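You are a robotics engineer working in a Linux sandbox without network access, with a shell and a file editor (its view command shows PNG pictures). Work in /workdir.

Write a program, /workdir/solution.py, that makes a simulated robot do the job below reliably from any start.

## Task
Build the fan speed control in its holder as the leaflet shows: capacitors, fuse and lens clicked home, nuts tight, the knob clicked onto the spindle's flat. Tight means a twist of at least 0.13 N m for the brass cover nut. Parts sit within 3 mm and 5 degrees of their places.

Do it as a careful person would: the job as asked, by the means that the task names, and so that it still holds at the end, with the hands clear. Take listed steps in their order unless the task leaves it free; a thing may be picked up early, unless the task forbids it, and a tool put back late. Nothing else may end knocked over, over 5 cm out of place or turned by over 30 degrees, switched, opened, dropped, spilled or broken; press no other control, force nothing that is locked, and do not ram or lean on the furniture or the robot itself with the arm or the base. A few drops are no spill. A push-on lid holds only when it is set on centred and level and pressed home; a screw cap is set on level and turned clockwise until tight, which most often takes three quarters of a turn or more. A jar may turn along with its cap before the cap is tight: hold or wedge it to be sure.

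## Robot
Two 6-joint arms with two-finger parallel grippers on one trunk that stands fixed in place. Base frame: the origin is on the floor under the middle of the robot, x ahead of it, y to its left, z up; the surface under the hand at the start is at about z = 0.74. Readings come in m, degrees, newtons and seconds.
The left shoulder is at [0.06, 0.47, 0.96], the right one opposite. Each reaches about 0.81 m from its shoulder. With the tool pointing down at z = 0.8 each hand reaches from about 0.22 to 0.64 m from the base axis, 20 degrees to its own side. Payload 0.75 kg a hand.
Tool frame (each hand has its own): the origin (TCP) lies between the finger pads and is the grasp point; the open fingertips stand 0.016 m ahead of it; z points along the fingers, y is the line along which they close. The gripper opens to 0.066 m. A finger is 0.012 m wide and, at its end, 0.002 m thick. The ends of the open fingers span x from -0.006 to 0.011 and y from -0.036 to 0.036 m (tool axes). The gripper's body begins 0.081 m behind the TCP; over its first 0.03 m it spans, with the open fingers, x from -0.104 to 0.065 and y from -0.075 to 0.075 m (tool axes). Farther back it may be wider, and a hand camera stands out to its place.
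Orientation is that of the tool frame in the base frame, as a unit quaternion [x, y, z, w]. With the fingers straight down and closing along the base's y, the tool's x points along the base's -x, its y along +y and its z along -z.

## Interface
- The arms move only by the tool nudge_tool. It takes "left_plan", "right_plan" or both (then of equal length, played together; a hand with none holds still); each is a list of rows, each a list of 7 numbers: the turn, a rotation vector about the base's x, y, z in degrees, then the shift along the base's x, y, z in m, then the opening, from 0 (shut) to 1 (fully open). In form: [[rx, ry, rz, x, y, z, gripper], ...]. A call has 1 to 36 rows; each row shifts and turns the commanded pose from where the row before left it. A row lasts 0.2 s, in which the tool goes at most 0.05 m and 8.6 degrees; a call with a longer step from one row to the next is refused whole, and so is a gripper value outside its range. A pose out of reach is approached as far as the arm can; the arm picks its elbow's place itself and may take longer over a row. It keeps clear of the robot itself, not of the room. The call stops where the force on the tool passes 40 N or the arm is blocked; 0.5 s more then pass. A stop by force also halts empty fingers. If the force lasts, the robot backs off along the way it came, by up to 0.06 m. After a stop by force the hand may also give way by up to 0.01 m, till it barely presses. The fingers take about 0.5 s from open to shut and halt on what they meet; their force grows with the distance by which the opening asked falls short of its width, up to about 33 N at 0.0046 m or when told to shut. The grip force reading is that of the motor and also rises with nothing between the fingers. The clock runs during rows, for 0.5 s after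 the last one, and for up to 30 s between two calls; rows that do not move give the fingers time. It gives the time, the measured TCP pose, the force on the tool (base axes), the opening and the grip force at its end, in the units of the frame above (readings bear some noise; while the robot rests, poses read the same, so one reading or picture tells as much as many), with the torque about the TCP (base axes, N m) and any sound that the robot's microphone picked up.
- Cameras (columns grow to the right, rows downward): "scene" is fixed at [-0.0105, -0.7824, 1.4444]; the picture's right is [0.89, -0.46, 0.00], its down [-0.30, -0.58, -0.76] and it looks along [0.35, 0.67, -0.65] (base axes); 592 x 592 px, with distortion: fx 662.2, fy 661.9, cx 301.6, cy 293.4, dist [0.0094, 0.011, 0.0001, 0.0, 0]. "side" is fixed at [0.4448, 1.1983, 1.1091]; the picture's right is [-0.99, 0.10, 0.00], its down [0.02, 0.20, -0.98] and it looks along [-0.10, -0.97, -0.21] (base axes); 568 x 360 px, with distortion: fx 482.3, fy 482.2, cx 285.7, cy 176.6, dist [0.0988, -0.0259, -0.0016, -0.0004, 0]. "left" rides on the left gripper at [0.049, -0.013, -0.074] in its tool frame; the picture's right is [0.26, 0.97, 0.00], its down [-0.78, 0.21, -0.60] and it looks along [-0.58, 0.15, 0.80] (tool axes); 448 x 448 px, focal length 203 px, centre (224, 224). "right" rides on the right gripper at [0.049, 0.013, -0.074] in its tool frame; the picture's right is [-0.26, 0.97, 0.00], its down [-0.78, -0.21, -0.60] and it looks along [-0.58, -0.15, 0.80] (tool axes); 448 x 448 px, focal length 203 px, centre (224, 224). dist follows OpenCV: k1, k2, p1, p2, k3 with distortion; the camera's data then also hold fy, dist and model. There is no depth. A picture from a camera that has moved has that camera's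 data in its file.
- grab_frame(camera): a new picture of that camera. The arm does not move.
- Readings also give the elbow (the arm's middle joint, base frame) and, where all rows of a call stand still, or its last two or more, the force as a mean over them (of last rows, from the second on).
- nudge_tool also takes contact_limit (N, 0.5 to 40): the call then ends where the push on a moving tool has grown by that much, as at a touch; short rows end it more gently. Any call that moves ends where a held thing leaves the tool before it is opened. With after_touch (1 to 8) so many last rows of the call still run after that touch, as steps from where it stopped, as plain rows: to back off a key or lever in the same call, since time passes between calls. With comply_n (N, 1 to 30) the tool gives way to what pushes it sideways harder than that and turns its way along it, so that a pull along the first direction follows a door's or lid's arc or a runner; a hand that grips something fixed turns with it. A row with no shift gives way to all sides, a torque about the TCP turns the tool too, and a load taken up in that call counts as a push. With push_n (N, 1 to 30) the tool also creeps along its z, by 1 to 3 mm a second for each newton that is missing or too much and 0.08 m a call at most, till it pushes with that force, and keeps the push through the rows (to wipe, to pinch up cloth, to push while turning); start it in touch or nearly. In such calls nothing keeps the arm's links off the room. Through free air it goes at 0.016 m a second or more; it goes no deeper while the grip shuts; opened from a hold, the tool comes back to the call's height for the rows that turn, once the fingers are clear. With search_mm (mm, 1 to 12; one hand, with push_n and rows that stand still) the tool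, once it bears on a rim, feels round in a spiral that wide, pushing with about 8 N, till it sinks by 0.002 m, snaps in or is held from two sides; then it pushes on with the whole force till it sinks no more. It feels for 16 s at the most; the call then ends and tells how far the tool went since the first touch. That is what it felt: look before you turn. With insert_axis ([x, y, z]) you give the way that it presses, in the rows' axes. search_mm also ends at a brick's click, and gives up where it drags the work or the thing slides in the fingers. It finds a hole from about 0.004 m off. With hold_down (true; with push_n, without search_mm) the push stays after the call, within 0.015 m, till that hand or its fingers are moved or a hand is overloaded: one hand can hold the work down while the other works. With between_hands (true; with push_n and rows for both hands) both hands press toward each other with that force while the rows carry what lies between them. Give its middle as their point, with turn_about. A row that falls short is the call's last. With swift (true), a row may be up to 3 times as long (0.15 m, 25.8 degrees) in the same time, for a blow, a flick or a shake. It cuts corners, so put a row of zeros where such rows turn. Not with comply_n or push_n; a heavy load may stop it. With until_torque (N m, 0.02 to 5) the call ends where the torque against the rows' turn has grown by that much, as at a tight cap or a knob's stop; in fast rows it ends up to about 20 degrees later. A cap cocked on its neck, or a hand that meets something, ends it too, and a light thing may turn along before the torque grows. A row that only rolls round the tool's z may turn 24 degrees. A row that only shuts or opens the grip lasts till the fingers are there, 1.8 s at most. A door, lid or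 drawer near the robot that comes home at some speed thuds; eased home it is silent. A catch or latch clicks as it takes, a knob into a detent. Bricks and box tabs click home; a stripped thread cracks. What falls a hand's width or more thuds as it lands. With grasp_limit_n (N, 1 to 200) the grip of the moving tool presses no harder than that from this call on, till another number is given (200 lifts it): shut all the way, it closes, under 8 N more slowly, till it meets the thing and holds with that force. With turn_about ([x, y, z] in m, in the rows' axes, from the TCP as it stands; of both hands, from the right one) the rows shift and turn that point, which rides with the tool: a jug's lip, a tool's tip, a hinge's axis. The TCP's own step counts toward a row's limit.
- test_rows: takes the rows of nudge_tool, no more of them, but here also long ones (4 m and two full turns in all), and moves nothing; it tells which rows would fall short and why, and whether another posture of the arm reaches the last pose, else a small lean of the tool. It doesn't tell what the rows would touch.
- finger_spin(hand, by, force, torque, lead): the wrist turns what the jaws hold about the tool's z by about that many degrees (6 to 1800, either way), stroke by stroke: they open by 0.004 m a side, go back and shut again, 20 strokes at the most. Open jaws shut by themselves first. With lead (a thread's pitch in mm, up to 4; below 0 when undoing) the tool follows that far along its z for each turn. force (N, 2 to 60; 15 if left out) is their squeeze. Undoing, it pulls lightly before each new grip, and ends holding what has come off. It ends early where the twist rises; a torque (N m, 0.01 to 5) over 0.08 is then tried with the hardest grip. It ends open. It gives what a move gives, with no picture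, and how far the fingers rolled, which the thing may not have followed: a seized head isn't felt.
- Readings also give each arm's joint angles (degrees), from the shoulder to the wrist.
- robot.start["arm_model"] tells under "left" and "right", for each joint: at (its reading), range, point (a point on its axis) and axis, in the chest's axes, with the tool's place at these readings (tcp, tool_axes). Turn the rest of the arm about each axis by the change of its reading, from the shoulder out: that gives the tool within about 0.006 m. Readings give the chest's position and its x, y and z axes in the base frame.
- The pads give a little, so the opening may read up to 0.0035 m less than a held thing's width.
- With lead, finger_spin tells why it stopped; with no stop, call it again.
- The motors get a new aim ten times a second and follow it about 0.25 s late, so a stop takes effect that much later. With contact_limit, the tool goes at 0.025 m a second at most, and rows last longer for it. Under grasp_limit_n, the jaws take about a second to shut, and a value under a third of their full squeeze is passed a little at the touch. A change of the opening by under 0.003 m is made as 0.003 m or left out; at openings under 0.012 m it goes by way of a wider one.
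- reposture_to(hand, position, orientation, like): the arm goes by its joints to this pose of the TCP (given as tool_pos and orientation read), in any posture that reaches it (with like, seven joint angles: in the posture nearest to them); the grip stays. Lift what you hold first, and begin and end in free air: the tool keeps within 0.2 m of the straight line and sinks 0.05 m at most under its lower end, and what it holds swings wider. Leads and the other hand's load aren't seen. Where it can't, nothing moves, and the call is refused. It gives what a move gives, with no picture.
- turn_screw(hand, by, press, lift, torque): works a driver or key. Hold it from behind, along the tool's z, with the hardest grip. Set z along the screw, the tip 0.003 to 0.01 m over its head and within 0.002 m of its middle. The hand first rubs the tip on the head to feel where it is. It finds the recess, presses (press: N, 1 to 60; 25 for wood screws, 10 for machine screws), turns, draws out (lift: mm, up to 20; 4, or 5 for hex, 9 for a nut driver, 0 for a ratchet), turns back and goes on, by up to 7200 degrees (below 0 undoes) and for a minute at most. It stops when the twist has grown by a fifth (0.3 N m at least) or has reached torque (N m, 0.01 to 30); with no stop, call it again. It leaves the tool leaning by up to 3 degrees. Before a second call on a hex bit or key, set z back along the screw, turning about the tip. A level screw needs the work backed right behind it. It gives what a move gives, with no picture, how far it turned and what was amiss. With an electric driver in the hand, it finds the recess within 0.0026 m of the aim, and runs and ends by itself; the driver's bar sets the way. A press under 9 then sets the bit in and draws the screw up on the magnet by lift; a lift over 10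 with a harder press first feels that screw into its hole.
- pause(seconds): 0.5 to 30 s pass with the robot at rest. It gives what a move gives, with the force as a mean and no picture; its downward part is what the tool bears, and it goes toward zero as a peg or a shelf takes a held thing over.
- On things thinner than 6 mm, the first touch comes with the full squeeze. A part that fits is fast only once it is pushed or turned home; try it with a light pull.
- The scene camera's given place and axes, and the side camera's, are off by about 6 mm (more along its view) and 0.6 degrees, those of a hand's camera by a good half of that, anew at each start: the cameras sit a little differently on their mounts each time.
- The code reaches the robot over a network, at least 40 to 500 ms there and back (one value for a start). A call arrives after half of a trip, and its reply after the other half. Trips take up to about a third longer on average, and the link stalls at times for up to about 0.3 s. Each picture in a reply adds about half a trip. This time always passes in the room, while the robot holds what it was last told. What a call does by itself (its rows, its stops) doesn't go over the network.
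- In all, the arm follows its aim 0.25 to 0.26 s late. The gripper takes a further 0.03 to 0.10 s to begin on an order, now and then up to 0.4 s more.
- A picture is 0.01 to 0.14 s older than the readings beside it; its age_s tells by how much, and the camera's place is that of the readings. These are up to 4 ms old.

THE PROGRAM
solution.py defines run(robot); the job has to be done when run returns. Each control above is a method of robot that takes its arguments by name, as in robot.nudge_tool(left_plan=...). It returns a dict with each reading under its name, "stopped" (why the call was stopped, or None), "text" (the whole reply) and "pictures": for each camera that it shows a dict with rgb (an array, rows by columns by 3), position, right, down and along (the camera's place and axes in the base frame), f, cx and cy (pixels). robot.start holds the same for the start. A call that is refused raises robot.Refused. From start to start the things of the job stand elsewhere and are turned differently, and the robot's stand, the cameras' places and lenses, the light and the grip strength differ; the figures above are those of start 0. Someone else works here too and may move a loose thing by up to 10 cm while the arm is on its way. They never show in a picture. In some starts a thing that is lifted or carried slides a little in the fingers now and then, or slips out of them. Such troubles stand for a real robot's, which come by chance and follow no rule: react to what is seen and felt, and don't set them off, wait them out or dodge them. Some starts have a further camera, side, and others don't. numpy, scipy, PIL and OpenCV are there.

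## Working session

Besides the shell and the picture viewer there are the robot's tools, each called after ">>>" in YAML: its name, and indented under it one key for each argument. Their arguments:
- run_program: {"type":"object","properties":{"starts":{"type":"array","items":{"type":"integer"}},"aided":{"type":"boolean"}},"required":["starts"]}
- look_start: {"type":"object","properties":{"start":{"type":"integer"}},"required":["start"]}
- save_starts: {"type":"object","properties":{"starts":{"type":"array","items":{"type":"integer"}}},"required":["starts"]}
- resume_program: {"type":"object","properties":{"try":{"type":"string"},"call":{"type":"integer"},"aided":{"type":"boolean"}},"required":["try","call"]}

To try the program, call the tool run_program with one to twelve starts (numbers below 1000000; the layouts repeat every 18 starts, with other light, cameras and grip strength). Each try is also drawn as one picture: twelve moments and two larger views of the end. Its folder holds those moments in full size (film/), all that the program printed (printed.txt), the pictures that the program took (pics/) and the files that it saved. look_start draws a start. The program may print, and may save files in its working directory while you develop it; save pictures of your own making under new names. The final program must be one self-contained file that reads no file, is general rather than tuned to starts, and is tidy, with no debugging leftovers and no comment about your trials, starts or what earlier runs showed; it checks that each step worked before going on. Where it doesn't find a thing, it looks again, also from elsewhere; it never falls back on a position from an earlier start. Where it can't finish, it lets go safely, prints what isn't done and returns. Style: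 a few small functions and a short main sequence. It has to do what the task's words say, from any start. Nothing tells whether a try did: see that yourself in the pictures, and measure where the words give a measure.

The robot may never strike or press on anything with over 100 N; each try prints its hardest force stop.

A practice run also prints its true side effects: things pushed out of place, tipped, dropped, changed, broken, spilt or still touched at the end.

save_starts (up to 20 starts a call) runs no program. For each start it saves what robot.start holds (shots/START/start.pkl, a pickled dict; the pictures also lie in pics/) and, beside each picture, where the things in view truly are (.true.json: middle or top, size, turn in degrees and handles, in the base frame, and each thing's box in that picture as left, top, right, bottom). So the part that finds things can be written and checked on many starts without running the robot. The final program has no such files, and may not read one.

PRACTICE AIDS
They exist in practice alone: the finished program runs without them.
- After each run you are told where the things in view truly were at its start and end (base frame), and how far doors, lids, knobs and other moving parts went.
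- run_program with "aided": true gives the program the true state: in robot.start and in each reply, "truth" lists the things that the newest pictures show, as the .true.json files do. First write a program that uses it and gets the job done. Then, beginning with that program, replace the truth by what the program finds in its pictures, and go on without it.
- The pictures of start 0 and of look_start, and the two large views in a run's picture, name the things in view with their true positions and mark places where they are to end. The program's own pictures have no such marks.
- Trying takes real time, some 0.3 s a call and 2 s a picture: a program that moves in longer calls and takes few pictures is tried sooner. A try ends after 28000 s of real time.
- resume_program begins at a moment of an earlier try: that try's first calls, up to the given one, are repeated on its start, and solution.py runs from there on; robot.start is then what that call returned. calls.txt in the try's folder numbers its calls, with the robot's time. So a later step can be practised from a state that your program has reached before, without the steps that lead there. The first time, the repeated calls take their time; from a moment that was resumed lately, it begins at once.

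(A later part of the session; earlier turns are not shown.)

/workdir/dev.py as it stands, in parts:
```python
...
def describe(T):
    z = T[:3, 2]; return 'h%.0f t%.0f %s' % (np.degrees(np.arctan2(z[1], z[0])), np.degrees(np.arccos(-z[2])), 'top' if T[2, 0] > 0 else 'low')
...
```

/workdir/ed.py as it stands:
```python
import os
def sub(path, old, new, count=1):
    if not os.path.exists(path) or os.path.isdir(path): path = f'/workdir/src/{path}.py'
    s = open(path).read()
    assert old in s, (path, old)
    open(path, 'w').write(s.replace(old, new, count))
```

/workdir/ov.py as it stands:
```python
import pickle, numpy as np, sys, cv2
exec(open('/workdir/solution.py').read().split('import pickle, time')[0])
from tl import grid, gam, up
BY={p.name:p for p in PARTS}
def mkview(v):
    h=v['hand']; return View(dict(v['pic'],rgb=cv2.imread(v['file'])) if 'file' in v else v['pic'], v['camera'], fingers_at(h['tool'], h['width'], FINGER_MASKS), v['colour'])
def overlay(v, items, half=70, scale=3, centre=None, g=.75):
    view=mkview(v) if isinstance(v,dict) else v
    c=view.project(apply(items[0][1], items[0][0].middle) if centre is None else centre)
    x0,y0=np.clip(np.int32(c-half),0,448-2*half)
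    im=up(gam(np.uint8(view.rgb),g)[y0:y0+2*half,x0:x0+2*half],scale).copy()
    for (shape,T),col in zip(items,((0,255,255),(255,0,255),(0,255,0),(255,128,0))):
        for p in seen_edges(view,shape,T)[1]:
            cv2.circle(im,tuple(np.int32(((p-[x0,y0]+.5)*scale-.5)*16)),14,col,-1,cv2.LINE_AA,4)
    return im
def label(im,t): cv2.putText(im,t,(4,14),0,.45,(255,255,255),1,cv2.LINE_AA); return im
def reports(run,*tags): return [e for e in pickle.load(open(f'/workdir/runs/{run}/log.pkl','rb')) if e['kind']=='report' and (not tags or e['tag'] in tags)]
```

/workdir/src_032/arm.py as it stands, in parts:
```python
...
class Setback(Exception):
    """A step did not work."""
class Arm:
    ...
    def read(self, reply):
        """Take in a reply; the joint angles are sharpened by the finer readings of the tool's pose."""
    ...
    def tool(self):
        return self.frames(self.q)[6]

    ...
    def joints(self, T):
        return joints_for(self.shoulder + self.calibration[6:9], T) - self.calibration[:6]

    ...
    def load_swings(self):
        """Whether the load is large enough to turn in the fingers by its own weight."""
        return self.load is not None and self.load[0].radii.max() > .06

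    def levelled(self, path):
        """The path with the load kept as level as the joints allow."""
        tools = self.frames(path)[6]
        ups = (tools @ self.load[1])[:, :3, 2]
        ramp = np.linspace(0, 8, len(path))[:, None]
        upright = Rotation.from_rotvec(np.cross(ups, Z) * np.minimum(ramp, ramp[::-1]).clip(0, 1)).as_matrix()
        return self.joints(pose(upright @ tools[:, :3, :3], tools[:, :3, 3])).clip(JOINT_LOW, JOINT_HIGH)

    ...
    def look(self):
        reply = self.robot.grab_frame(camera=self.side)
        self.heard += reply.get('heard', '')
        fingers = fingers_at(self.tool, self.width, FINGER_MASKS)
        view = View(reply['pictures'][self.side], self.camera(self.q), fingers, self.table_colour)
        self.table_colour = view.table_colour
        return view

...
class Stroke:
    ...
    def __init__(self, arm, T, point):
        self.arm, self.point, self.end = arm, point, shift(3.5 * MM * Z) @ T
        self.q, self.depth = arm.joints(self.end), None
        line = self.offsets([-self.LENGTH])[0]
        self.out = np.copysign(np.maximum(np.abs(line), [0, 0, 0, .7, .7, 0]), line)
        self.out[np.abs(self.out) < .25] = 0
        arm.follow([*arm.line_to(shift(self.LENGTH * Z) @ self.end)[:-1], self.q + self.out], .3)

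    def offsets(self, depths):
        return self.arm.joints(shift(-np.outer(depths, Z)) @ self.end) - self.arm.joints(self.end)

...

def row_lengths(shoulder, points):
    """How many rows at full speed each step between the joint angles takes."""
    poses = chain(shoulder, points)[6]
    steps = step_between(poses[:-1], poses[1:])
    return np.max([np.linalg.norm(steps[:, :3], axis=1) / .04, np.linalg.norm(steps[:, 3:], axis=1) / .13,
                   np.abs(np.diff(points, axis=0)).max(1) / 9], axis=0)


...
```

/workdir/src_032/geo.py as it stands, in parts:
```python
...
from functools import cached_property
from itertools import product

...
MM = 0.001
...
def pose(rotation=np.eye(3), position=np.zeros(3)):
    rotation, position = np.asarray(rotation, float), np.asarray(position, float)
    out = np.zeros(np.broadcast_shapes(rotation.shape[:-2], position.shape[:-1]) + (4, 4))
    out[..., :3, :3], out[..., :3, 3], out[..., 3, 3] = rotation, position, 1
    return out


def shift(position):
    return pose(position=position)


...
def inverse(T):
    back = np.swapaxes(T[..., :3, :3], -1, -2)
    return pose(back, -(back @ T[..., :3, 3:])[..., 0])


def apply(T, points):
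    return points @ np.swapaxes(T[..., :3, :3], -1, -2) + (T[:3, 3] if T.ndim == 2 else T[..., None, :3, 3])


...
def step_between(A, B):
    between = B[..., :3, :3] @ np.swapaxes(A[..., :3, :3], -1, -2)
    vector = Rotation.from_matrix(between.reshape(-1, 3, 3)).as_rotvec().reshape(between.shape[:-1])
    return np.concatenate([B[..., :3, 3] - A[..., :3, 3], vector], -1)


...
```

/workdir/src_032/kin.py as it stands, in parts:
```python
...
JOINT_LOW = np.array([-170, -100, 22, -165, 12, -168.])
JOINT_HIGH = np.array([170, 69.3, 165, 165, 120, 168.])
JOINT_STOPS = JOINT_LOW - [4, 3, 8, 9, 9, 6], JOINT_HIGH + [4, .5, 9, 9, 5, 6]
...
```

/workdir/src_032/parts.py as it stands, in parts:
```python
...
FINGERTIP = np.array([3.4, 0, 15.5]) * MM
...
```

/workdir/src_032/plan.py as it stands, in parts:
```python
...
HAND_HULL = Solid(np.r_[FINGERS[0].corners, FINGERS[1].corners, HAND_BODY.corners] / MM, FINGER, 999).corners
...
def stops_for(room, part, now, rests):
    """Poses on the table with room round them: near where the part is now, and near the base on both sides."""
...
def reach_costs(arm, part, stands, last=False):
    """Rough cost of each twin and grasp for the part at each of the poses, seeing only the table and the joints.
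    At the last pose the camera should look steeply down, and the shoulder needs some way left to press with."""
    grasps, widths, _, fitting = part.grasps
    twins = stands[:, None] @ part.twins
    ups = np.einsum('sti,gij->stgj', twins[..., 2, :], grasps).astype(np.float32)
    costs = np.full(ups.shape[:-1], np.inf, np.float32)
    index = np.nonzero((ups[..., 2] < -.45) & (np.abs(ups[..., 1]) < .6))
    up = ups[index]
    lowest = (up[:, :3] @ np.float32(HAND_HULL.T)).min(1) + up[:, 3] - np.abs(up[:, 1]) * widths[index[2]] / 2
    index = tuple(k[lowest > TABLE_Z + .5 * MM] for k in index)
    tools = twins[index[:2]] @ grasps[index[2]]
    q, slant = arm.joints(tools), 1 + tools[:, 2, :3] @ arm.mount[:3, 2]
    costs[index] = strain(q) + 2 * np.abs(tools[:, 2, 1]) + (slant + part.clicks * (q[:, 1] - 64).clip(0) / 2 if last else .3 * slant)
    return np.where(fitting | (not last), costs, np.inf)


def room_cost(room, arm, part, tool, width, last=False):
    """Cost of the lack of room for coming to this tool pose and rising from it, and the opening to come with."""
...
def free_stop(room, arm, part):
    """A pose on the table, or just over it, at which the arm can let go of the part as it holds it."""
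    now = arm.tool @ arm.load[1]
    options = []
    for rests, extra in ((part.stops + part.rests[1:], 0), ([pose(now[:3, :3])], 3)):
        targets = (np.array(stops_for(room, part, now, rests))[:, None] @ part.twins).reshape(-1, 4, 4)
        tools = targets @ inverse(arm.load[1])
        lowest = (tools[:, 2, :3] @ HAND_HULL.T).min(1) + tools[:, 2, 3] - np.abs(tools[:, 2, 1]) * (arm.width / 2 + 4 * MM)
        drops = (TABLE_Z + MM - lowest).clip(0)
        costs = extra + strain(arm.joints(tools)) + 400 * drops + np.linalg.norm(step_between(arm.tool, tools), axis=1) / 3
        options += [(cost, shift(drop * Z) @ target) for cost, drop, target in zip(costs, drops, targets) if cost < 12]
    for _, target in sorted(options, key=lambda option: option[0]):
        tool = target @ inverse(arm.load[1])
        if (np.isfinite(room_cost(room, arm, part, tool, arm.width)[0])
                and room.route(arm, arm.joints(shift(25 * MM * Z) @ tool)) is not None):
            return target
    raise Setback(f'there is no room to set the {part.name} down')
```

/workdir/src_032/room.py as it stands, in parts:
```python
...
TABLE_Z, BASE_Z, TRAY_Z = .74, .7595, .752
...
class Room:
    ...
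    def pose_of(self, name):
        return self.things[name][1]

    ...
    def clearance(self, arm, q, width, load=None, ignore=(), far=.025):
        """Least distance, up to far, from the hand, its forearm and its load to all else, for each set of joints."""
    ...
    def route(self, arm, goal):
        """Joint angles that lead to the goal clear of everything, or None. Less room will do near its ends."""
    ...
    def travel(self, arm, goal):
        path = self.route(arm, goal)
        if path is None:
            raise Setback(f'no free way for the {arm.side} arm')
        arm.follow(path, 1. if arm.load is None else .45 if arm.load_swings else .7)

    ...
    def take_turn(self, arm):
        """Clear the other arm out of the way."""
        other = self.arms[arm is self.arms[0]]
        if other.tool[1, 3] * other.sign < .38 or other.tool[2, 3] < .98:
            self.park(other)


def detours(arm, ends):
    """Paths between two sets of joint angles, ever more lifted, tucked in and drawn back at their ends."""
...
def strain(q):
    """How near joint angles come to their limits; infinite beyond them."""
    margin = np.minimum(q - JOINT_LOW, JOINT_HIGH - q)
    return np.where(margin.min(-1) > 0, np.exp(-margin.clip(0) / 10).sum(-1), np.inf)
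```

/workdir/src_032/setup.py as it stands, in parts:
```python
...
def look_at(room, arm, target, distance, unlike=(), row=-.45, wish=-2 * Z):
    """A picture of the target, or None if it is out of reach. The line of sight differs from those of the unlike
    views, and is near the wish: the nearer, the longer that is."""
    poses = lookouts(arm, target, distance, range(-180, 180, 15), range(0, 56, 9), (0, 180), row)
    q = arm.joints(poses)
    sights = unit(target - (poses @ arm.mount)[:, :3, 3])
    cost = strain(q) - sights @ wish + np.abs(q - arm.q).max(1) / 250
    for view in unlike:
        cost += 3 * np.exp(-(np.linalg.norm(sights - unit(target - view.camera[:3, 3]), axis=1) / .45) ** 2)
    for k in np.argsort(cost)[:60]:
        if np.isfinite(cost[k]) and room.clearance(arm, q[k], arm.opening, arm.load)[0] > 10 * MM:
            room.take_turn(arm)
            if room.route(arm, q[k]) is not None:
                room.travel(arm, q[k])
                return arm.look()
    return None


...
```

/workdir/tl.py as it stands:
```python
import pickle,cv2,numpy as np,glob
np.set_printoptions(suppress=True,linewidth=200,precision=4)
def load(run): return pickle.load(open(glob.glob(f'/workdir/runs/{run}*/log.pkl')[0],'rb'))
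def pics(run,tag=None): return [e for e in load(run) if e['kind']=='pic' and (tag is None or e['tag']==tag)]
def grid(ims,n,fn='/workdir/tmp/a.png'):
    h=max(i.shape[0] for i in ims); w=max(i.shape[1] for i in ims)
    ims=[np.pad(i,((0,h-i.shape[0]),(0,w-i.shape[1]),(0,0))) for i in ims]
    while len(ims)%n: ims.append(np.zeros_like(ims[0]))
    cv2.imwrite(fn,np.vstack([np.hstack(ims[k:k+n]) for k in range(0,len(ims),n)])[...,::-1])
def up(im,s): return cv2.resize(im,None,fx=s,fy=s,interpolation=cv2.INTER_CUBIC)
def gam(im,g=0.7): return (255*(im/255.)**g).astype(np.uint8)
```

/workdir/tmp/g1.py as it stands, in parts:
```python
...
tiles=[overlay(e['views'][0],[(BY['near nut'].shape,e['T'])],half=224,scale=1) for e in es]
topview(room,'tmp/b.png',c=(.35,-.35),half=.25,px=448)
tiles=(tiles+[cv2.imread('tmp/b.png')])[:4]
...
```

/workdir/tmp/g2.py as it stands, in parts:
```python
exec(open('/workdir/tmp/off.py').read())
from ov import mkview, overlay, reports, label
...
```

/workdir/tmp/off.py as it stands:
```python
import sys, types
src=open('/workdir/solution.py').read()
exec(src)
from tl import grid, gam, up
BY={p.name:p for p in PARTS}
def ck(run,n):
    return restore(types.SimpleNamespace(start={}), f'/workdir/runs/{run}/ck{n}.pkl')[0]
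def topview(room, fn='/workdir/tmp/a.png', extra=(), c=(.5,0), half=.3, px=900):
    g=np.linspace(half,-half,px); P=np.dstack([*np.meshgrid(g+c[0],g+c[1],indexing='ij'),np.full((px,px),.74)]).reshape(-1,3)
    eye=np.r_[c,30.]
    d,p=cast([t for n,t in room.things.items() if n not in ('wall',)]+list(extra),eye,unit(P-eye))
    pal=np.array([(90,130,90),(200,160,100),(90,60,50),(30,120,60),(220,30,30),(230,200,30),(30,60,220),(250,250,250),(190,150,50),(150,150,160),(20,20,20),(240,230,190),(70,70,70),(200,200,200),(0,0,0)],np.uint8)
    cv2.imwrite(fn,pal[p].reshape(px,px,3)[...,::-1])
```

View /workdir/runs/032_start66/film.png

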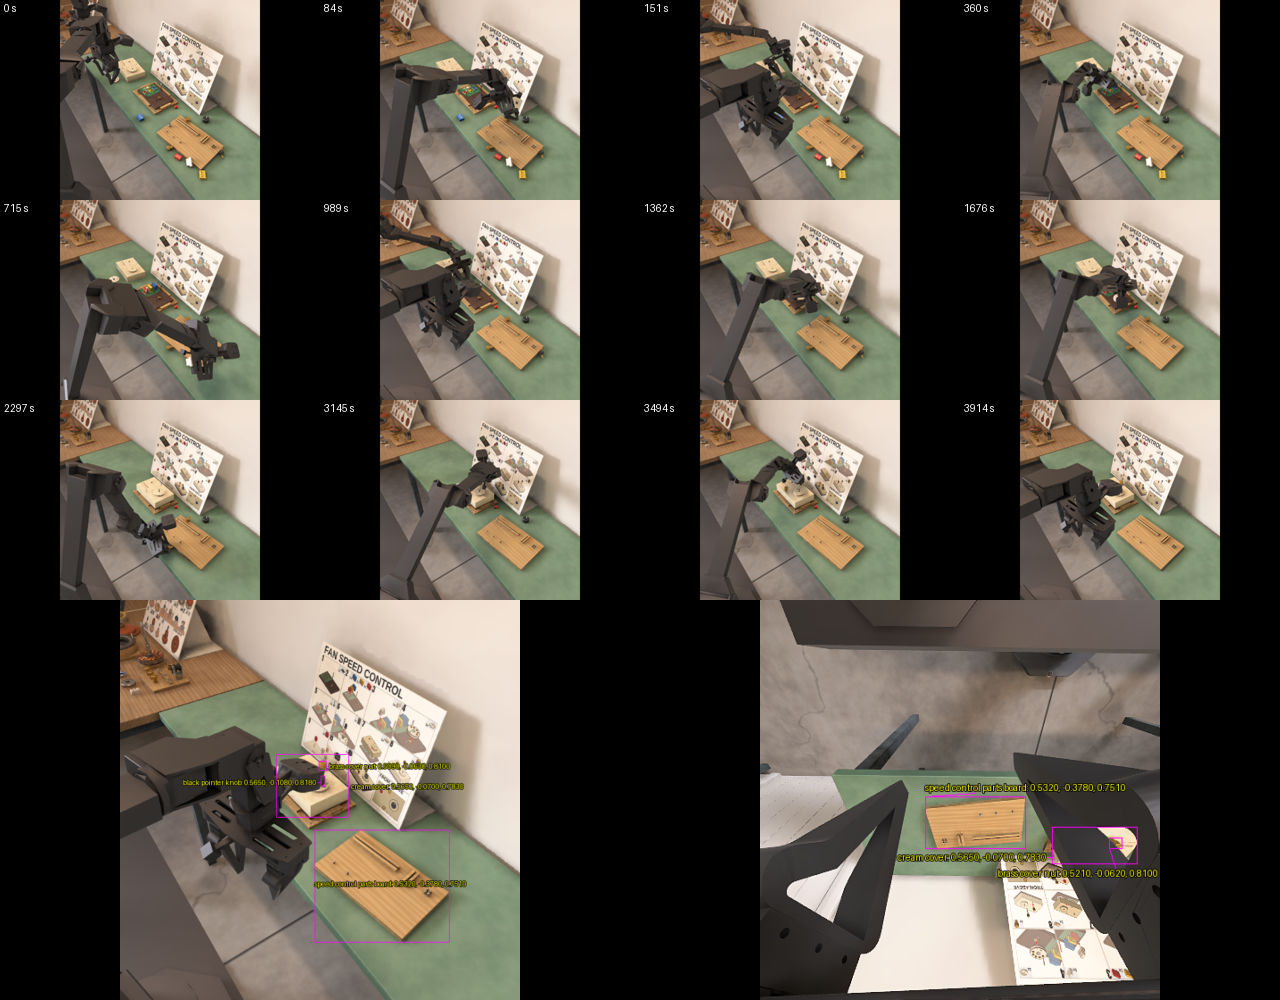

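```bash
cd /workdir && ls -la runs/032_start61 | grep -v "v[0-9]*.png" | head -40; ls runs/032_start61 | wc -l; ./w 032_start61 2>/dev/null | tail -50; df -h /workdir | tail -1
```

```text
total 39784
drwxr-xr-x   4 agent agent   4096 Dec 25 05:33 .
drwxr-xr-x 112 agent agent   4096 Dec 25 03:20 ..
drwxr-xr-x   2 agent agent  32768 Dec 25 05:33 .link
-rw-r--r--   1 agent agent 536069 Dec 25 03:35 ck133.pkl
-rw-r--r--   1 agent agent 536071 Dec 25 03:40 ck205.pkl
-rw-r--r--   1 agent agent 536074 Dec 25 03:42 ck267.pkl
-rw-r--r--   1 agent agent 536253 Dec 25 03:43 ck285.pkl
-rw-r--r--   1 agent agent 536250 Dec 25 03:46 ck347.pkl
-rw-r--r--   1 agent agent 536218 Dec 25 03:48 ck387.pkl
-rw-r--r--   1 agent agent 536220 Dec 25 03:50 ck422.pkl
-rw-r--r--   1 agent agent 536220 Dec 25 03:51 ck460.pkl
-rw-r--r--   1 agent agent 536392 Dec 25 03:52 ck483.pkl
-rw-r--r--   1 agent agent 536407 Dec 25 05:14 ck484.pkl
-rw-r--r--   1 agent agent 536075 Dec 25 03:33 ck79.pkl
-rw-r--r--   1 agent agent 338634 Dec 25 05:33 log.pkl
drwxr-xr-x   2 agent agent  12288 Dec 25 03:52 pics
-rw-r--r--   1 agent agent  18372 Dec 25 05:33 printed.txt
-rw-r--r--   1 agent agent 117102 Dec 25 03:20 solution.py
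144
 1235 placed spindle [0.66 0.67 0.38 0.53 0.67 0.61 0.63] [ 1.37 0.51 0.07 -0.15 0.28 -0.94] None
 1235 off spindle 1.58 0.03 0.99
 1235 CK 422 done spindle
 1254 inspect spring 3 0.7 0.5
 1254 off spring 213.52 -38.66 89.98
 1254 carry spring left 12.6 h-28 t38 low h-0 t52 top True
 1268 approach spring 0.64 [ 1.36 -0.95 0.1 0. 0. 0.6 ]
 1278 gripped 11.1 12.6
 1284 load spring 1 [0.6 0.77 0.78] [-0.36 0.06 -0.18 0.03 0. 0.02]
 1294 load spring 0 [0.62 0.68 0.76] [-0. -0. -0. -0. 0. -0.]
 1306 load spring 0 [0.7 0.76 0.74] [-0. -0. -0. -0. 0. -0.]
 1311 peck [0. 0.] [-0.43 1.04 35.73 0.95 -0.56 0.91] [-3.1 4.7 1.8]
 1313 lowered 12.1 25.04 [-7.6 11.7 3.6]
 1315 lowered 19.2 22.98 [-0.5 -0.1 2.2]
 1317 lowered 26.3 15.0 [-5.7 9.8 4.4]
 1320 lowered 33.4 6.79 [-4.8 6.6 3.5]
 1322 lowered 40.5 1.59 [-7.9 12.1 6.3]
 1324 lowered 45.1 1.44 [-2. 2.6 4.8]
 1326 press 5 1.58 [ 2.5 -2.8 4.2]
 1346 placed spring [0.76 0.56 0.33] [ 0.84 -0.39 2.69 -0.7 -1.32 -0.01] None
 1346 off spring 0.72 2.69 1.49
 1346 CK 460 done spring
 1362 inspect cover 3 0.82 0.73
 1362 off cover 289.79 -18.96 159.46
 1362 carry cover left 53.6 h129 t30 top h-30 t30 top True
 1374 approach cover 0.82 [-0.4 -0.77 -1.1 -0.08 -0.05 -0.25]
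 1395 gripped 53.2 53.6
 1397 load cover 1 [0.57 0.75 0.77] [ 0.28 -0.56 0.09 0.01 -0. 0.15]
 1419 load cover 2 [0.49 0.52 0.77] [ 1.27 -0.14 2.35 0.75 3.44 0.25]
 new key left hand out of reach, approached as far as the arm can row 1 (row 1: joint 2 at its end (1 is at the shoulder); short by 0.009 m and 1.0 degrees)
Setback: the left arm met with trouble: left hand out of reach, approached as far as the arm can.
 1424 SETBACK the left arm met with trouble: left hand out of reach, approached as far as the arm can
 1424 CK 483 setback
Setback: there is no room to set the cover down.
 1427 SETBACK there is no room to set the cover down
 1427 CK 484 setback
Setback: there is no room to set the cover down.
 1427 SETBACK there is no room to set the cover down
 1427 CK 484 setback
Setback: there is no room to set the cover down.
 1427 SETBACK there is no room to set the cover down
 1427 CK 484 setback
Setback: there is no room to set the cover down.
 1427 SETBACK there is no room to set the cover down
 1427 CK 484 setback
Setback: there is no room to set the cover down.
 1427 SETBACK there is no room to set the cover down
ABORT ('SETBACK', 7)
real 8026.261084794998 cpu 6147.561333271
 
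/dev/vda        252G   11G   71G  14% /
```

```bash
cd /workdir && grep -E "^Setback|aside|find" runs/032_start61/printed.txt | cut -c1-150 | head -30; cat > tmp/h1.py <<'E'
exec(open('/workdir/tmp/off.py').read())
from ov import mkview, overlay, reports, label
L=pickle.load(open('runs/032_start61/log.pkl','rb'))
room=ck('032_start61',484); arm=room.arms[1]
for e in L:
    if e['kind']=='move' and e['h']=='left' and 1390<e['t']<1430:
        print(e['t'],apply(e['T'],FINGERTIP).round(4),describe(e['T']),e['q'].round(1),(e['aim']-e['q']).round(1),e['F'],e['w'])
print(arm.calibration.round(3)); print((arm.tool@arm.load[1]).round(3), room.pose_of('base').round(3))
print('clear',{n:round(room.clearance(arm,arm.q,arm.width,arm.load,ignore=[m for m in room.things if m!=n])[0]*1e3,1) for n in room.things})
es=[e for e in reports('032_start61','load','approach') if 1360<e['t']]
tiles=[overlay(e['views'][0],[(BY['cover'].shape,e['T'])],half=224,scale=1) for e in es]
topview(room,'tmp/b.png',c=(.55,.15),half=.35,px=448,extra=[(arm.load[0],arm.tool@arm.load[1])])
grid((tiles+[cv2.imread('tmp/b.png')[...,::-1]]),2)
E
./py tmp/h1.py; tail -5 runs/032_start61/calls.txt 2>/dev/null
```

```text
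  168 find cover [(0.82, 0.71)]
  168 find contact disc [(0.84, 1.02)]
  168 find knob [(0.71, 0.46)]
  168 find blue capacitor [(0.63, 0.97)]
  168 find yellow capacitor [(0.59, 1.04)]
  168 find red capacitor [(0.69, 0.93)]
  168 find fuse [(0.61, 0.69)]
  168 find near nut [(0.6, 0.7)]
  168 find far nut [(0.64, 0.39)]
  168 find spindle [(0.69, 0.45)]
  168 find lens [(0.66, 0.47)]
  168 find spring [(0.34, 0.22)]
  793 aside fuse right 20.9 h53 t26 low
Setback: the fuse does not show in the fingers as it should.
Setback: the left arm met with trouble: left hand out of reach, approached as far as the arm can.
Setback: there is no room to set the cover down.
Setback: there is no room to set the cover down.
Setback: there is no room to set the cover down.
Setback: there is no room to set the cover down.
Setback: there is no room to set the cover down.
1393.2 [0.5369 0.3465 0.7841] h129 t29 top [-20.5  60.5  45.9  14.3 100.2  26.8] [ 0.2 -0.8 -0.3  0.1  0.1  0.6] [-1.4  1.2  1.5] 0.0659
1394.7 [0.5369 0.3466 0.784 ] h129 t29 top [-20.5  60.6  45.8  14.3 100.3  26.8] [ 0.2 -0.9 -0.2  0.1  0.   0.6] [-9.   3.3  2.6] 0.0532
1397.0 [0.537  0.3455 0.8183] h129 t29 top [-20.5  57.8  44.6  14.3 104.1  27.2] [ 0.3 -2.5 -1.1  0.5  0.7  1.1] [ 5.2 -2.7 -5.7] 0.0532
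1406.2 [0.4833 0.2509 0.9592] h51 t29 top [-40.2  22.3  81.1  29.4  80.   80.2] [ 20.   33.  -37.6 -14.6  24.7 -52. ] [ 7.9 -7.1 -1.5] 0.0532
1414.1 [0.5032 0.0533 0.9618] h-30 t29 top [-45.9  29.7  68.5   9.3  54.8 157.4] [  5.6  -9.8  12.9  20.8  24.8 -76.3] [-6.9  8.2 -3.7] 0.0532
1419.2 [ 0.5665 -0.0159  0.8459] h-30 t29 top [-46.   62.1  30.6   8.3  60.6 158.9] [ 0.2 -1.2 -0.9 -0.  -0.4  0.8] [-10.4  11.2  -1.4] 0.0532
1423.2 [ 0.5638 -0.0057  0.8299] h-32 t24 top [-44.8  68.2  19.8   4.9  70.1 161.1] [ 0.1  1.6 -5.8 -0.   2.6  1.1] [-1.   1.  -0.4] 0.0532
1424.1 [ 0.5697 -0.0093  0.8407] h-32 t26 top [-44.8  69.   16.7   5.4  70.4 161.2] [ 0.1 -1.9  5.1 -0.5  0.3  1. ] [-5.8  5.1 -0.6] 0.0532
1427.0 [ 0.5655 -0.004   0.8925] h-33 t26 top [-44.7  66.   12.9   5.   76.7 161.9] [ 0.1 -0.4  1.1 -0.  -0.4  0.3] [-2.4  1.5  0.1] 0.0532
[-0.128  0.151 -0.47   0.403 -0.669  2.264  0.003 -0.004 -0.002 -0.    -0.    -0.    -0.003  0.001  0.001]
[[ 1.    -0.01   0.012  0.564]
 [ 0.01   1.     0.008  0.034]
 [-0.012 -0.008  1.     0.847]
 [ 0.     0.     0.     1.   ]] [[ 1.     0.001  0.     0.572]
 [-0.001  1.     0.     0.026]
 [ 0.     0.     1.     0.76 ]
 [ 0.     0.     0.     1.   ]]
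clear {'stand': np.float64(25.0), 'base': np.float64(25.0), 'leaflet': np.float64(25.0), 'wall': np.float64(25.0), 'table': np.float64(25.0), 'tray': np.float64(25.0), 'knob': np.float64(25.0), 'near nut': np.float64(25.0), 'far nut': np.float64(25.0), 'lens': np.float64(25.0), 'blue capacitor': np.float64(25.0), 'yellow capacitor': np.float64(25.0), 'red capacitor': np.float64(25.0), 'fuse': np.float64(25.0), 'contact disc': np.float64(25.0), 'spindle': np.float64(25.0), 'spring': np.float64(25.0)}
```

View /workdir/tmp/a.png

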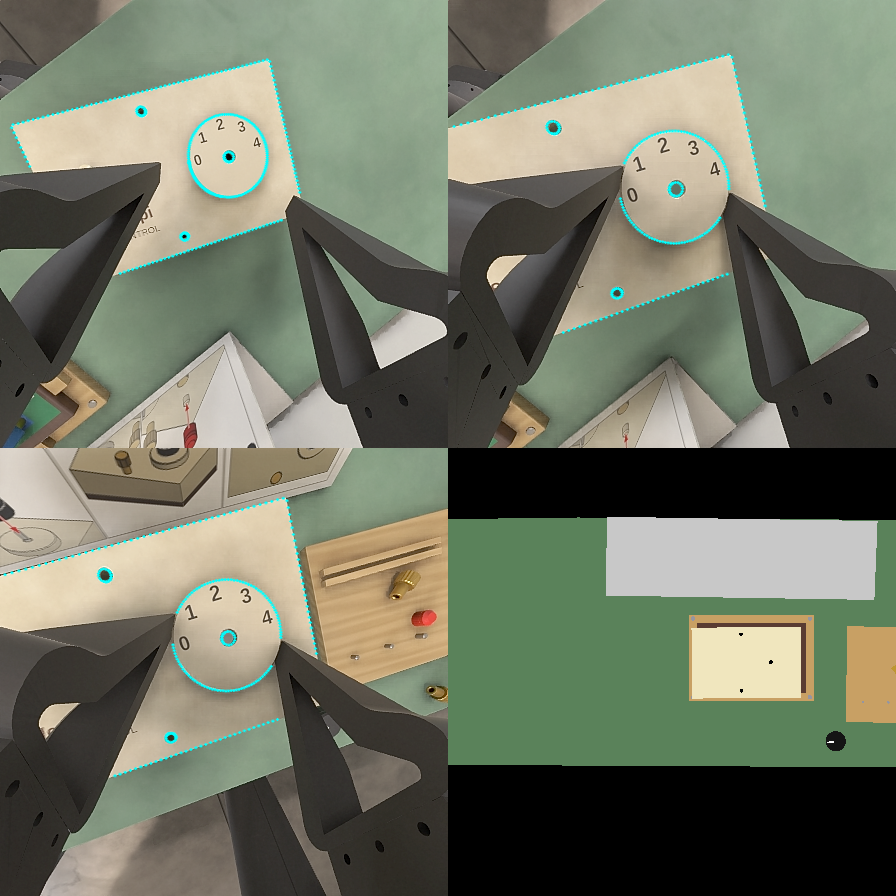

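```bash
cd /workdir && cat > tmp/h2.py <<'E'
exec(open('/workdir/tmp/off.py').read())
import time
room=ck('032_start61',484); arm=room.arms[1]; part=BY['cover']
now = arm.tool @ arm.load[1]
options = []
for rests, extra in ((part.stops + part.rests[1:], 0), ([pose(now[:3, :3])], 3)):
    targets = (np.array(stops_for(room, part, now, rests))[:, None] @ part.twins).reshape(-1, 4, 4)
    tools = targets @ inverse(arm.load[1])
    lowest = (tools[:, 2, :3] @ HAND_HULL.T).min(1) + tools[:, 2, 3] - np.abs(tools[:, 2, 1]) * (arm.width / 2 + 4 * MM)
    drops = (TABLE_Z + MM - lowest).clip(0)
    costs = extra + strain(arm.joints(tools)) + 400 * drops + np.linalg.norm(step_between(arm.tool, tools), axis=1) / 3
    options += [(cost, shift(drop * Z) @ target) for cost, drop, target in zip(costs, drops, targets) if cost < 12]
print(len(options))
for c,target in sorted(options,key=lambda o:o[0])[:3]:
    tool=target@inverse(arm.load[1]); goal=arm.joints(shift(25*MM*Z)@tool)
    print(c,target[:3,3],describe(tool),goal.round(),room_cost(room,arm,part,tool,arm.width))
    ends=np.array([arm.q,goal]); check = lambda q: room.clearance(arm, q, arm.width, arm.load)
    t=time.time(); paths=list(detours(arm,ends)); print(len(paths),time.time()-t)
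    for p in paths[:2]+paths[-1:]:
        print(p[:6].round(1)); print((check(p)*1e3).round()[:60])
E
./py tmp/h2.py
```

```text
146
0.28615429226874495 [0.435 0.033 0.74 ] h-32 t26 top [-55.  42.  77.  16.  40. 141.] (np.float64(0.007241924990747162), 0.0659)
300 0.5258691310882568
[[-44.7  66.   22.    5.   76.7 161.9]
 [-44.7  63.5  22.    5.3  73.8 161.6]
 [-45.2  62.1  22.5   5.9  71.6 160.7]
 [-45.6  61.   25.3   6.5  69.7 159.8]
 [-46.   60.   27.7   7.   68.  158.9]
 [-46.3  59.7  28.9   7.3  67.2 158.3]]
[-0. -0. 18. 16. 13. 11.  8.  6.  3.  0.  0. -2.  2. -1.  0. -0. -0.  2.  1.  3.  2.  4.  3.  1.  5. 10. 14. 13. 14. 14. 14. 14.]
[[-44.7  66.   22.    5.   76.7 161.9]
 [-44.7  63.8  22.    5.2  74.2 161.6]
 [-45.1  62.6  22.    5.8  72.7 160.8]
 [-45.6  61.9  22.3   6.3  71.7 160.1]
 [-46.   61.4  23.3   6.7  71.  159.4]
 [-46.3  61.1  23.9   7.1  70.8 158.8]]
[-0.  1. 12. 22. 22. 23. 23. 23. 23. 24. 24. 24. 24. 24. 24. 24. 24. 24. 24. 23. 25. 25. 25. 25. 25. 25. 25. 25. 25. 25. 25. 25. 25. 25. 25. 25. 20. 14. 14.]
[[-44.9  64.6  22.    5.2  75.9 161.5]
 [-45.2  63.1  22.    5.4  75.  161.1]
 [-45.5  61.7  22.    5.6  74.1 160.7]
 [-45.8  60.3  22.2   5.9  73.2 160.2]
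 [-46.1  58.9  24.4   6.1  72.4 159.8]
 [-46.4  57.5  26.7   6.3  71.6 159.4]]
[-1.  2. 20. 25. 25. 25. 25. 25. 25. 25. 25. 25. 25. 25. 25. 25. 25. 25. 25. 25. 25. 25. 25. 25. 25. 25. 25. 25. 25. 25. 25. 25. 25. 25. 25. 25. 25. 25. 25. 25. 25. 25. 25. 25. 25. 25. 25. 25. 25.
 25. 25. 25. 25. 25. 25. 25. 25. 25. 25. 25.]
0.2863223598841742 [0.435 0.027 0.74 ] h-32 t26 top [-56.  42.  75.  16.  40. 141.] (np.float64(0.007241924990747162), 0.0659)
300 0.5337162017822266
[[-44.7  66.   22.    5.   76.7 161.9]
 [-44.7  63.5  22.    5.3  73.8 161.6]
 [-45.2  62.1  22.4   5.9  71.6 160.7]
 [-45.6  61.   25.2   6.5  69.7 159.8]
 [-46.   60.1  27.6   7.   68.  158.9]
 [-46.4  59.8  28.7   7.3  67.3 158.2]]
[-0. -0. 18. 16. 13. 11.  8.  5.  3.  1. -0. -0.  3. -0. -0.  1. -1.  1. -0.  1. -0.  1.  1.  1.  6. 12. 14. 13. 14. 14. 14. 14.]
[[-44.7  66.   22.    5.   76.7 161.9]
 [-44.7  63.8  22.    5.2  74.2 161.6]
 [-45.2  62.7  22.    5.8  72.7 160.8]
 [-45.6  61.9  22.3   6.3  71.7 160. ]
 [-46.   61.4  23.2   6.7  71.1 159.4]
 [-46.4  61.2  23.7   7.1  70.9 158.7]]
[-0.  1. 12. 21. 22. 22. 23. 23. 23. 24. 24. 24. 24. 24. 24. 24. 24. 24. 24. 24. 25. 25. 25. 25. 25. 25. 25. 25. 25. 25. 25. 25. 25. 25. 25. 25. 20. 14. 14.]
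[[-44.9  64.6  22.    5.2  75.9 161.5]
 [-45.2  63.1  22.    5.4  75.  161.1]
 [-45.5  61.7  22.    5.6  74.1 160.7]
 [-45.8  60.3  22.2   5.9  73.2 160.2]
 [-46.1  58.9  24.4   6.1  72.4 159.8]
 [-46.4  57.5  26.7   6.3  71.6 159.4]]
[-1.  2. 20. 25. 25. 25. 25. 25. 25. 25. 25. 25. 25. 25. 25. 25. 25. 25. 25. 25. 25. 25. 25. 25. 25. 25. 25. 25. 25. 25. 25. 25. 25. 25. 25. 25. 25. 25. 25. 25. 25. 25. 25. 25. 25. 25. 25. 25. 25.
 25. 25. 25. 25. 25. 25. 25. 25. 25. 25. 25.]
0.31271909456854996 [0.438 0.003 0.74 ] h-32 t26 top [-57.  47.  67.  15.  45. 141.] (np.float64(0.007241924990747162), 0.0659)
300 0.5262546539306641
[[-44.7  66.   22.    5.   76.7 161.9]
 [-44.7  63.3  22.    5.3  73.5 161.5]
 [-45.3  61.8  23.1   6.   71.1 160.5]
 [-45.9  60.7  26.    6.7  69.1 159.4]
 [-46.4  60.2  27.6   7.1  67.9 158.5]
 [-46.9  59.9  28.7   7.5  67.2 157.7]]
[-0.  3. 17. 15. 12.  9.  6.  3.  3.  0.  2. -2. -1. -1.  2. -0.  3.  1.  2.  2.  0.  7. 13. 12. 11. 10. 10. 10.]
[[-44.7  66.   22.    5.   76.7 161.9]
 [-44.7  63.6  22.    5.3  74.  161.6]
 [-45.3  62.5  22.    5.9  72.5 160.6]
 [-45.8  61.9  22.3   6.5  71.6 159.8]
 [-46.4  61.7  22.8   6.9  71.3 159. ]
 [-46.9  61.7  22.7   7.3  71.4 158.4]]
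[-0.  0. 14. 22. 22. 22. 23. 23. 23. 24. 24. 24. 24. 24. 24. 24. 24. 25. 25. 25. 25. 25. 25. 25. 25. 25. 25. 25. 25. 25. 25. 24. 17. 10. 10.]
[[-44.9  64.6  22.    5.2  75.9 161.5]
 [-45.2  63.1  22.    5.4  75.  161.1]
 [-45.5  61.7  22.    5.6  74.1 160.7]
 [-45.8  60.3  22.2   5.9  73.2 160.2]
 [-46.1  58.9  24.4   6.1  72.4 159.8]
 [-46.4  57.5  26.7   6.3  71.6 159.4]]
[-1.  2. 20. 25. 25. 25. 25. 25. 25. 25. 25. 25. 25. 25. 25. 25. 25. 25. 25. 25. 25. 25. 25. 25. 25. 25. 25. 25. 25. 25. 25. 25. 25. 25. 25. 25. 25. 25. 25. 25. 25. 25. 25. 25. 25. 25. 25. 25. 25.
 25. 25. 25. 25. 25. 25. 25. 25. 25. 25. 25.]
```

```bash
cd /workdir && cat src/solid.py && for r in 56 70; do echo == $r; ./w 032_start$r | grep -B7 -A8 "Setback: the contact disc" | cut -c1-170; done; ./w 032_start61 780 900
```

```text
# ---------------------------------------------------------------- shapes made of convex solids (given in mm)

class Solid:
    """A convex solid with one paint, its face planes and points along its edges."""

    def __init__(self, corners, paint, spacing=1.5):
        corners = np.asarray(corners, float) * MM
        hull = ConvexHull(corners)
        self.paint, self.corners = paint, corners[hull.vertices]
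        self.planes, face = np.unique(hull.equations.round(9), axis=0, return_inverse=True)
        self.middle = (corners.min(0) + corners.max(0)) / 2
        self.radius = np.linalg.norm(corners - self.middle, axis=1).max()
        rows = []
        for i, k in np.argwhere(face[hull.neighbors] > face[:, None]):
            a, b = corners[np.delete(hull.simplices[i], k)]
            length = np.linalg.norm(b - a)
            count = max(1, round(length / (spacing * MM)))
            normals = self.planes[[face[i], face[hull.neighbors[i, k]]], :3].ravel()
            rows += [np.r_[a + (b - a) * (n + .5) / count, (b - a) / count, normals]
                     for n in range(count) if length > .2 * MM]
        self.edges = np.reshape(rows, (-1, 4, 3))


def block(x, y, z, paint, spacing=1.5):
    return Solid([(a, b, c) for a in x for b in y for c in z], paint, spacing)


def lathe(profile, paint, at=(0, 0), sides=24):
    """A solid of revolution about z from (radius, height) pairs."""
    angles = np.arange(sides) * 2 * np.pi / sides
    ring = np.c_[np.cos(angles), np.sin(angles)] * (1 + 3.3 / sides ** 2)
    return Solid([(*(point * r + at), z) for r, z in profile for point in ring], paint)


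def rod(radius, z, paint, at=(0, 0), sides=24):
    return lathe([(radius, z[0]), (radius, z[1])], paint, at, sides)


class Shape:
    def __init__(self, solids):
        self.solids = solids
        self.edges = np.concatenate([s.edges for s in solids])
        self.owner = np.concatenate([np.full(len(s.edges), k) for k, s in enumerate(solids)])
        self.corners = np.concatenate([s.corners for s in solids])
        self.middles = np.array([s.middle for s in solids])
        self.radii = np.array([s.radius for s in solids])
        self.low, self.high = self.corners.min(0), self.corners.max(0)
        self.middle = (self.low + self.high) / 2

    def distance(self, points, far=.03):
        """About how far the points lie outside the shape; infinite for those farther than far from its box."""
        distance = np.full(points.shape[:-1], np.inf)
        beyond = np.maximum(self.low - points, points - self.high)
        near = (beyond[..., 0] < far) & (beyond[..., 1] < far) & (beyond[..., 2] < far)
        if near.any():
            inner = np.float32(np.c_[points[near], np.ones(near.sum())].T)
            distance[near] = np.min([(np.float32(solid.planes) @ inner).max(0) for solid in self.solids], 0)
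        return distance

    @cached_property
    def patches(self):
        """Small pieces that make up the outer surface: their middles, normals times areas, and paints."""
        random, rows = np.random.default_rng(0), []
        area = np.prod(np.sort(self.high - self.low)[1:]) / 110
        for solid in self.solids:
            triangles = solid.corners[ConvexHull(solid.corners).simplices]
            normals = np.cross(triangles[:, 1] - triangles[:, 0], triangles[:, 2] - triangles[:, 0]) / 2
            normals *= np.sign(((triangles[:, 0] - solid.corners.mean(0)) * normals).sum(1))[:, None]
            areas = np.cumsum(np.linalg.norm(normals, axis=1))
            count = max(12, int(areas[-1] / area))
            picks = np.searchsorted(areas, (np.arange(count) + .5) / count * areas[-1])
            points = (random.dirichlet(np.ones(3), count)[:, None] @ triangles[picks])[:, 0]
            rows.append(np.c_[points, unit(normals[picks]) * areas[-1] / count, np.full(count, solid.paint)])
        rows = np.concatenate(rows)
        rows = rows[self.distance(rows[:, :3] + unit(rows[:, 3:6]) * .2 * MM) > .1 * MM]
        return rows[:, :3], rows[:, 3:6], rows[:, 6].astype(int)

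    def skin(self, spacing):
        """Points about so many mm apart all over the shape's surface."""
        points = [self.corners]
        for solid in self.solids:
            for triangle in solid.corners[ConvexHull(solid.corners).simplices]:
                n = int(np.ptp(triangle, axis=0).max() / (spacing * MM) * 2) + 1
                points.append(np.array([(i, j, n - i - j) for i in range(n + 1) for j in range(n + 1 - i)]) @ triangle / n)
        points = np.concatenate(points)
        return points[np.unique(np.round(points / (spacing * MM)), axis=0, return_index=True)[1]]

    @cached_property
    def skin_points(self):
        return self.skin(max(3, (self.high - self.low).max() / MM / 16))

    def outline(self, eye):
        """Mask of the edge points that show as an edge from the point eye."""
        point, _, one, two = self.edges.transpose(1, 0, 2)
        faces_one, faces_two = ((eye - point) * one).sum(1) > 0, ((eye - point) * two).sum(1) > 0
        return (faces_one != faces_two) | (faces_one & ((one * two).sum(1) < .8))


def cast(scene, eye, rays):
    """Distance to, and paint of, the first thing that each ray meets in a list of (shape, pose)."""
    depth, paint = np.full(len(rays), np.inf), np.full(len(rays), -1)
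    for shape, T in scene:
        origin, ways = (eye - T[:3, 3]) @ T[:3, :3], rays @ T[:3, :3]
        offset = shape.middles - origin
        near = (offset ** 2).sum(1) - np.maximum(ways @ offset.T, 0) ** 2 < shape.radii ** 2
        for k in np.flatnonzero(near.any(0)):
            solid, index = shape.solids[k], np.flatnonzero(near[:, k])
            slope = ways[index] @ solid.planes[:, :3].T + 1e-15
            t = -(solid.planes[:, :3] @ origin + solid.planes[:, 3]) / slope
            enter, leave = np.where(slope < 0, t, 0).max(1), np.where(slope > 0, t, np.inf).min(1)
            hit = (enter < leave) & (enter < depth[index])
            depth[index[hit]], paint[index[hit]] = enter[hit], solid.paint
    return depth, paint
== 56
 1069 neighbour tray 0.61 282.38 [-0.98 -0.06 -0.01 -0. -0. -0.09]
 1069 off contact disc 124.02 -19.33 63.66
 1069 carry contact disc right 56.2 h8 t30 top h71 t30 top True
 1081 approach contact disc 0.84 [ 0.05 -0.36 0.18 0. -0.01 -0.41]
 1101 gripped 54.8 56.2
 1103 load contact disc 1 [0.31 0.79 0.8 ] [ 0.76 -0.13 0.37 0.29 0. -0.66]
 1123 load contact disc 0 [0.07 0.11 0.18] [ 0. 0. 0. 0. -0. -0.]
Setback: the contact disc does not show in the fingers as it should.
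 1123 SETBACK the contact disc does not show in the fingers as it should
 1123 CK 384 setback
 1140 put [ 0.73 0.94 1.91 0.11 -0.13 0.34]
 1158 inspect contact disc 3 0.72 0.61
 1158 neighbour spindle 0.65 264.67 [-0.07 -0.1 0.02 -0. -0. -0.18]
 1158 neighbour tray 0.68 720.36 [ 0.34 -0.2 0.05 -0. -0. -0.06]
 1158 off contact disc 120.03 -19.25 46.49
 1158 carry contact disc right 56.2 h66 t23 top h21 t23 top True
== 70
 838 CK 296 done fuse
 850 inspect contact disc 3 0.82 0.98
 850 off contact disc 354.37 -19.36 14.51
 850 carry contact disc left 56.2 h-44 t37 top h-30 t38 top True
 866 approach contact disc 0.84 [-0.03 -0.37 0.06 -0.01 -0.01 -0.13]
 875 gripped 52.3 56.2
 878 load contact disc 1 [0.11 0.13 0.19] [-0.2 -0.62 -0.1 0.02 -0. 0.03]
Setback: the contact disc does not show in the fingers as it should.
 878 SETBACK the contact disc does not show in the fingers as it should
 878 CK 311 setback
 895 put [-0.58 0.71 -0.4 0.24 0.18 -0.06]
 907 inspect contact disc 3 0.83 0.96
 907 off contact disc 345.62 -19.14 74.66
 907 carry contact disc left 56.2 h-124 t30 low h-50 t30 low True
 922 approach contact disc 0.78 [ 0.43 0.34 -0.23 -0.01 0.01 -0. ]
 941 gripped 52.3 56.2
 793 inspect fuse 3 0.67 0.48
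 793 neighbour tray 0.57 564.21 [-0.14 -0.8 0.09 0. -0. -0.13]
 793 aside fuse right 20.9 h53 t26 low
 802 approach fuse 0.69 [-0.41 -0.21 0.01 -0. -0. 1.05]
 822 gripped 22.7 20.9
 824 load fuse 1 [0.18 0.19 0.38] [-1.36 -0.54 -0.78 -0.32 -0. -0.06]
 824 SETBACK the fuse does not show in the fingers as it should
 824 CK 285 setback
 846 put [ 0.59 0.87 0.43 0.08 -0.41 0.14]
 865 inspect fuse 3 0.73 0.88
 865 neighbour tray 0.56 950.59 [-1.79 -3.66 -0.04 0. -0. -1.14]
 865 neighbour spindle 0.6 311.7 [-0.32 0.8 0.04 0. -0. 0.76]
 865 neighbour near nut 0.61 233.74 [ 0.13 0.94 0.02 -0. 0. 1.23]
 865 carry fuse right 33.7 h-94 t14 top h90 t23 top False
 875 approach fuse 0.8 [ 0.13 -0.38 0.12 -0.02 0. -0.09]
 888 gripped 32.7 33.7
 891 load fuse 1 [0.31 0.7 0.72] [ 0.81 0.26 0.42 -0.06 0. -0.05]
```

```bash
cd /workdir && cat > tmp/e1.py <<'E'
from ed import sub
sub('arm',"""        return self.joints(pose(upright @ tools[:, :3, :3], tools[:, :3, 3])).clip(JOINT_LOW, JOINT_HIGH)""",
"""        level = self.joints(pose(upright @ tools[:, :3, :3], tools[:, :3, 3]))
        return level.clip(np.minimum(JOINT_LOW, path), np.maximum(JOINT_HIGH, path))""")
sub('arm',"""        \"\"\"Whether the load is large enough to turn in the fingers by its own weight.\"\"\"
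        return self.load is not None and self.load[0].radii.max() > .06
""","""        return self.load is not None and swings(self.load[0])
""")
sub('arm','''def row_lengths(''','''def swings(shape):
    """Whether a thing is large enough to turn in the fingers by its own weight."""
    return shape.radii.max() > .06


def row_lengths(''')
sub('arm',"""        line = self.offsets([-self.LENGTH])[0]
""","""        line = self.offsets([-self.LENGTH])[0]
        if self.q[2] + line[2] < JOINT_STOPS[0][2]:
            raise Setback(f'the {arm.side} arm does not reach so far')
""")
sub('plan','''    At the last pose the camera should look steeply down, and the shoulder needs some way left to press with."""''',
'''    At the last pose the camera should look steeply down, and the shoulder needs some way left to press with,
    the elbow to make up for a load that droops."""''')
sub('plan','''    costs[index] = strain(q) + 2 * np.abs(tools[:, 2, 1]) + (slant + part.clicks * (q[:, 1] - 64).clip(0) / 2 if last else .3 * slant)
''','''    stretch = part.clicks * (q[:, 1] - 64).clip(0) / 2 + swings(part.shape) * (52 - q[:, 2]).clip(0) / 4
    costs[index] = strain(q) + 2 * np.abs(tools[:, 2, 1]) + (slant + stretch if last else .3 * slant)
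''')
sub('plan','''    for _, target in sorted(options, key=lambda option: option[0]):
        tool = target @ inverse(arm.load[1])
        if (np.isfinite(room_cost(room, arm, part, tool, arm.width)[0])
                and room.route(arm, arm.joints(shift(25 * MM * Z) @ tool)) is not None):
            return target
''','''    roomy = (target for _, target in sorted(options, key=lambda option: option[0])
             if np.isfinite(room_cost(room, arm, part, target @ inverse(arm.load[1]), arm.width)[0]))
    for target in islice(roomy, 0, 24, 3):
        if room.route(arm, arm.joints(shift(25 * MM * Z) @ target @ inverse(arm.load[1]))) is not None:
            return target
''')
sub('setup','''    for k in np.argsort(cost)[:60]:
        if np.isfinite(cost[k]) and room.clearance(arm, q[k], arm.opening, arm.load)[0] > 10 * MM:
            room.take_turn(arm)
            if room.route(arm, q[k]) is not None:
                room.travel(arm, q[k])
                return arm.look()
''','''    roomy = (q[k] for k in np.argsort(cost)[:60]
             if np.isfinite(cost[k]) and room.clearance(arm, q[k], arm.opening, arm.load)[0] > 10 * MM)
    for goal in islice(roomy, 6):
        room.take_turn(arm)
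        if room.route(arm, goal) is not None:
            room.travel(arm, goal)
            return arm.look()
''')
sub('geo','from itertools import product','from itertools import islice, product')
E
./py tmp/e1.py; ./mk dev.py; cat > tmp/h3.py <<'E'
exec(open('/workdir/tmp/off.py').read())
from ov import mkview, overlay, reports, label
import time
room=ck('032_start61',484); arm=room.arms[1]; t=time.time(); print(free_stop(room,arm,BY['cover']).round(3),time.time()-t)
tiles=[]
for run,t0,t1 in (('032_start56',1100,1125),('032_start70',860,945),('032_start61',800,826)):
    for e in reports(run,'load'):
        if t0<e['t']<t1: tiles.append(label(overlay(e['views'][0],[(BY[e['part']].shape,e['T'])],half=110,scale=2),run+' %d'%e['t']))
grid(tiles,3)
E
./py tmp/h3.py
```

```text
2207 solution.py
[[1.    0.    0.    0.435]
 [0.    1.    0.    0.033]
 [0.    0.    1.    0.74 ]
 [0.    0.    0.    1.   ]] 2.5515236854553223
```

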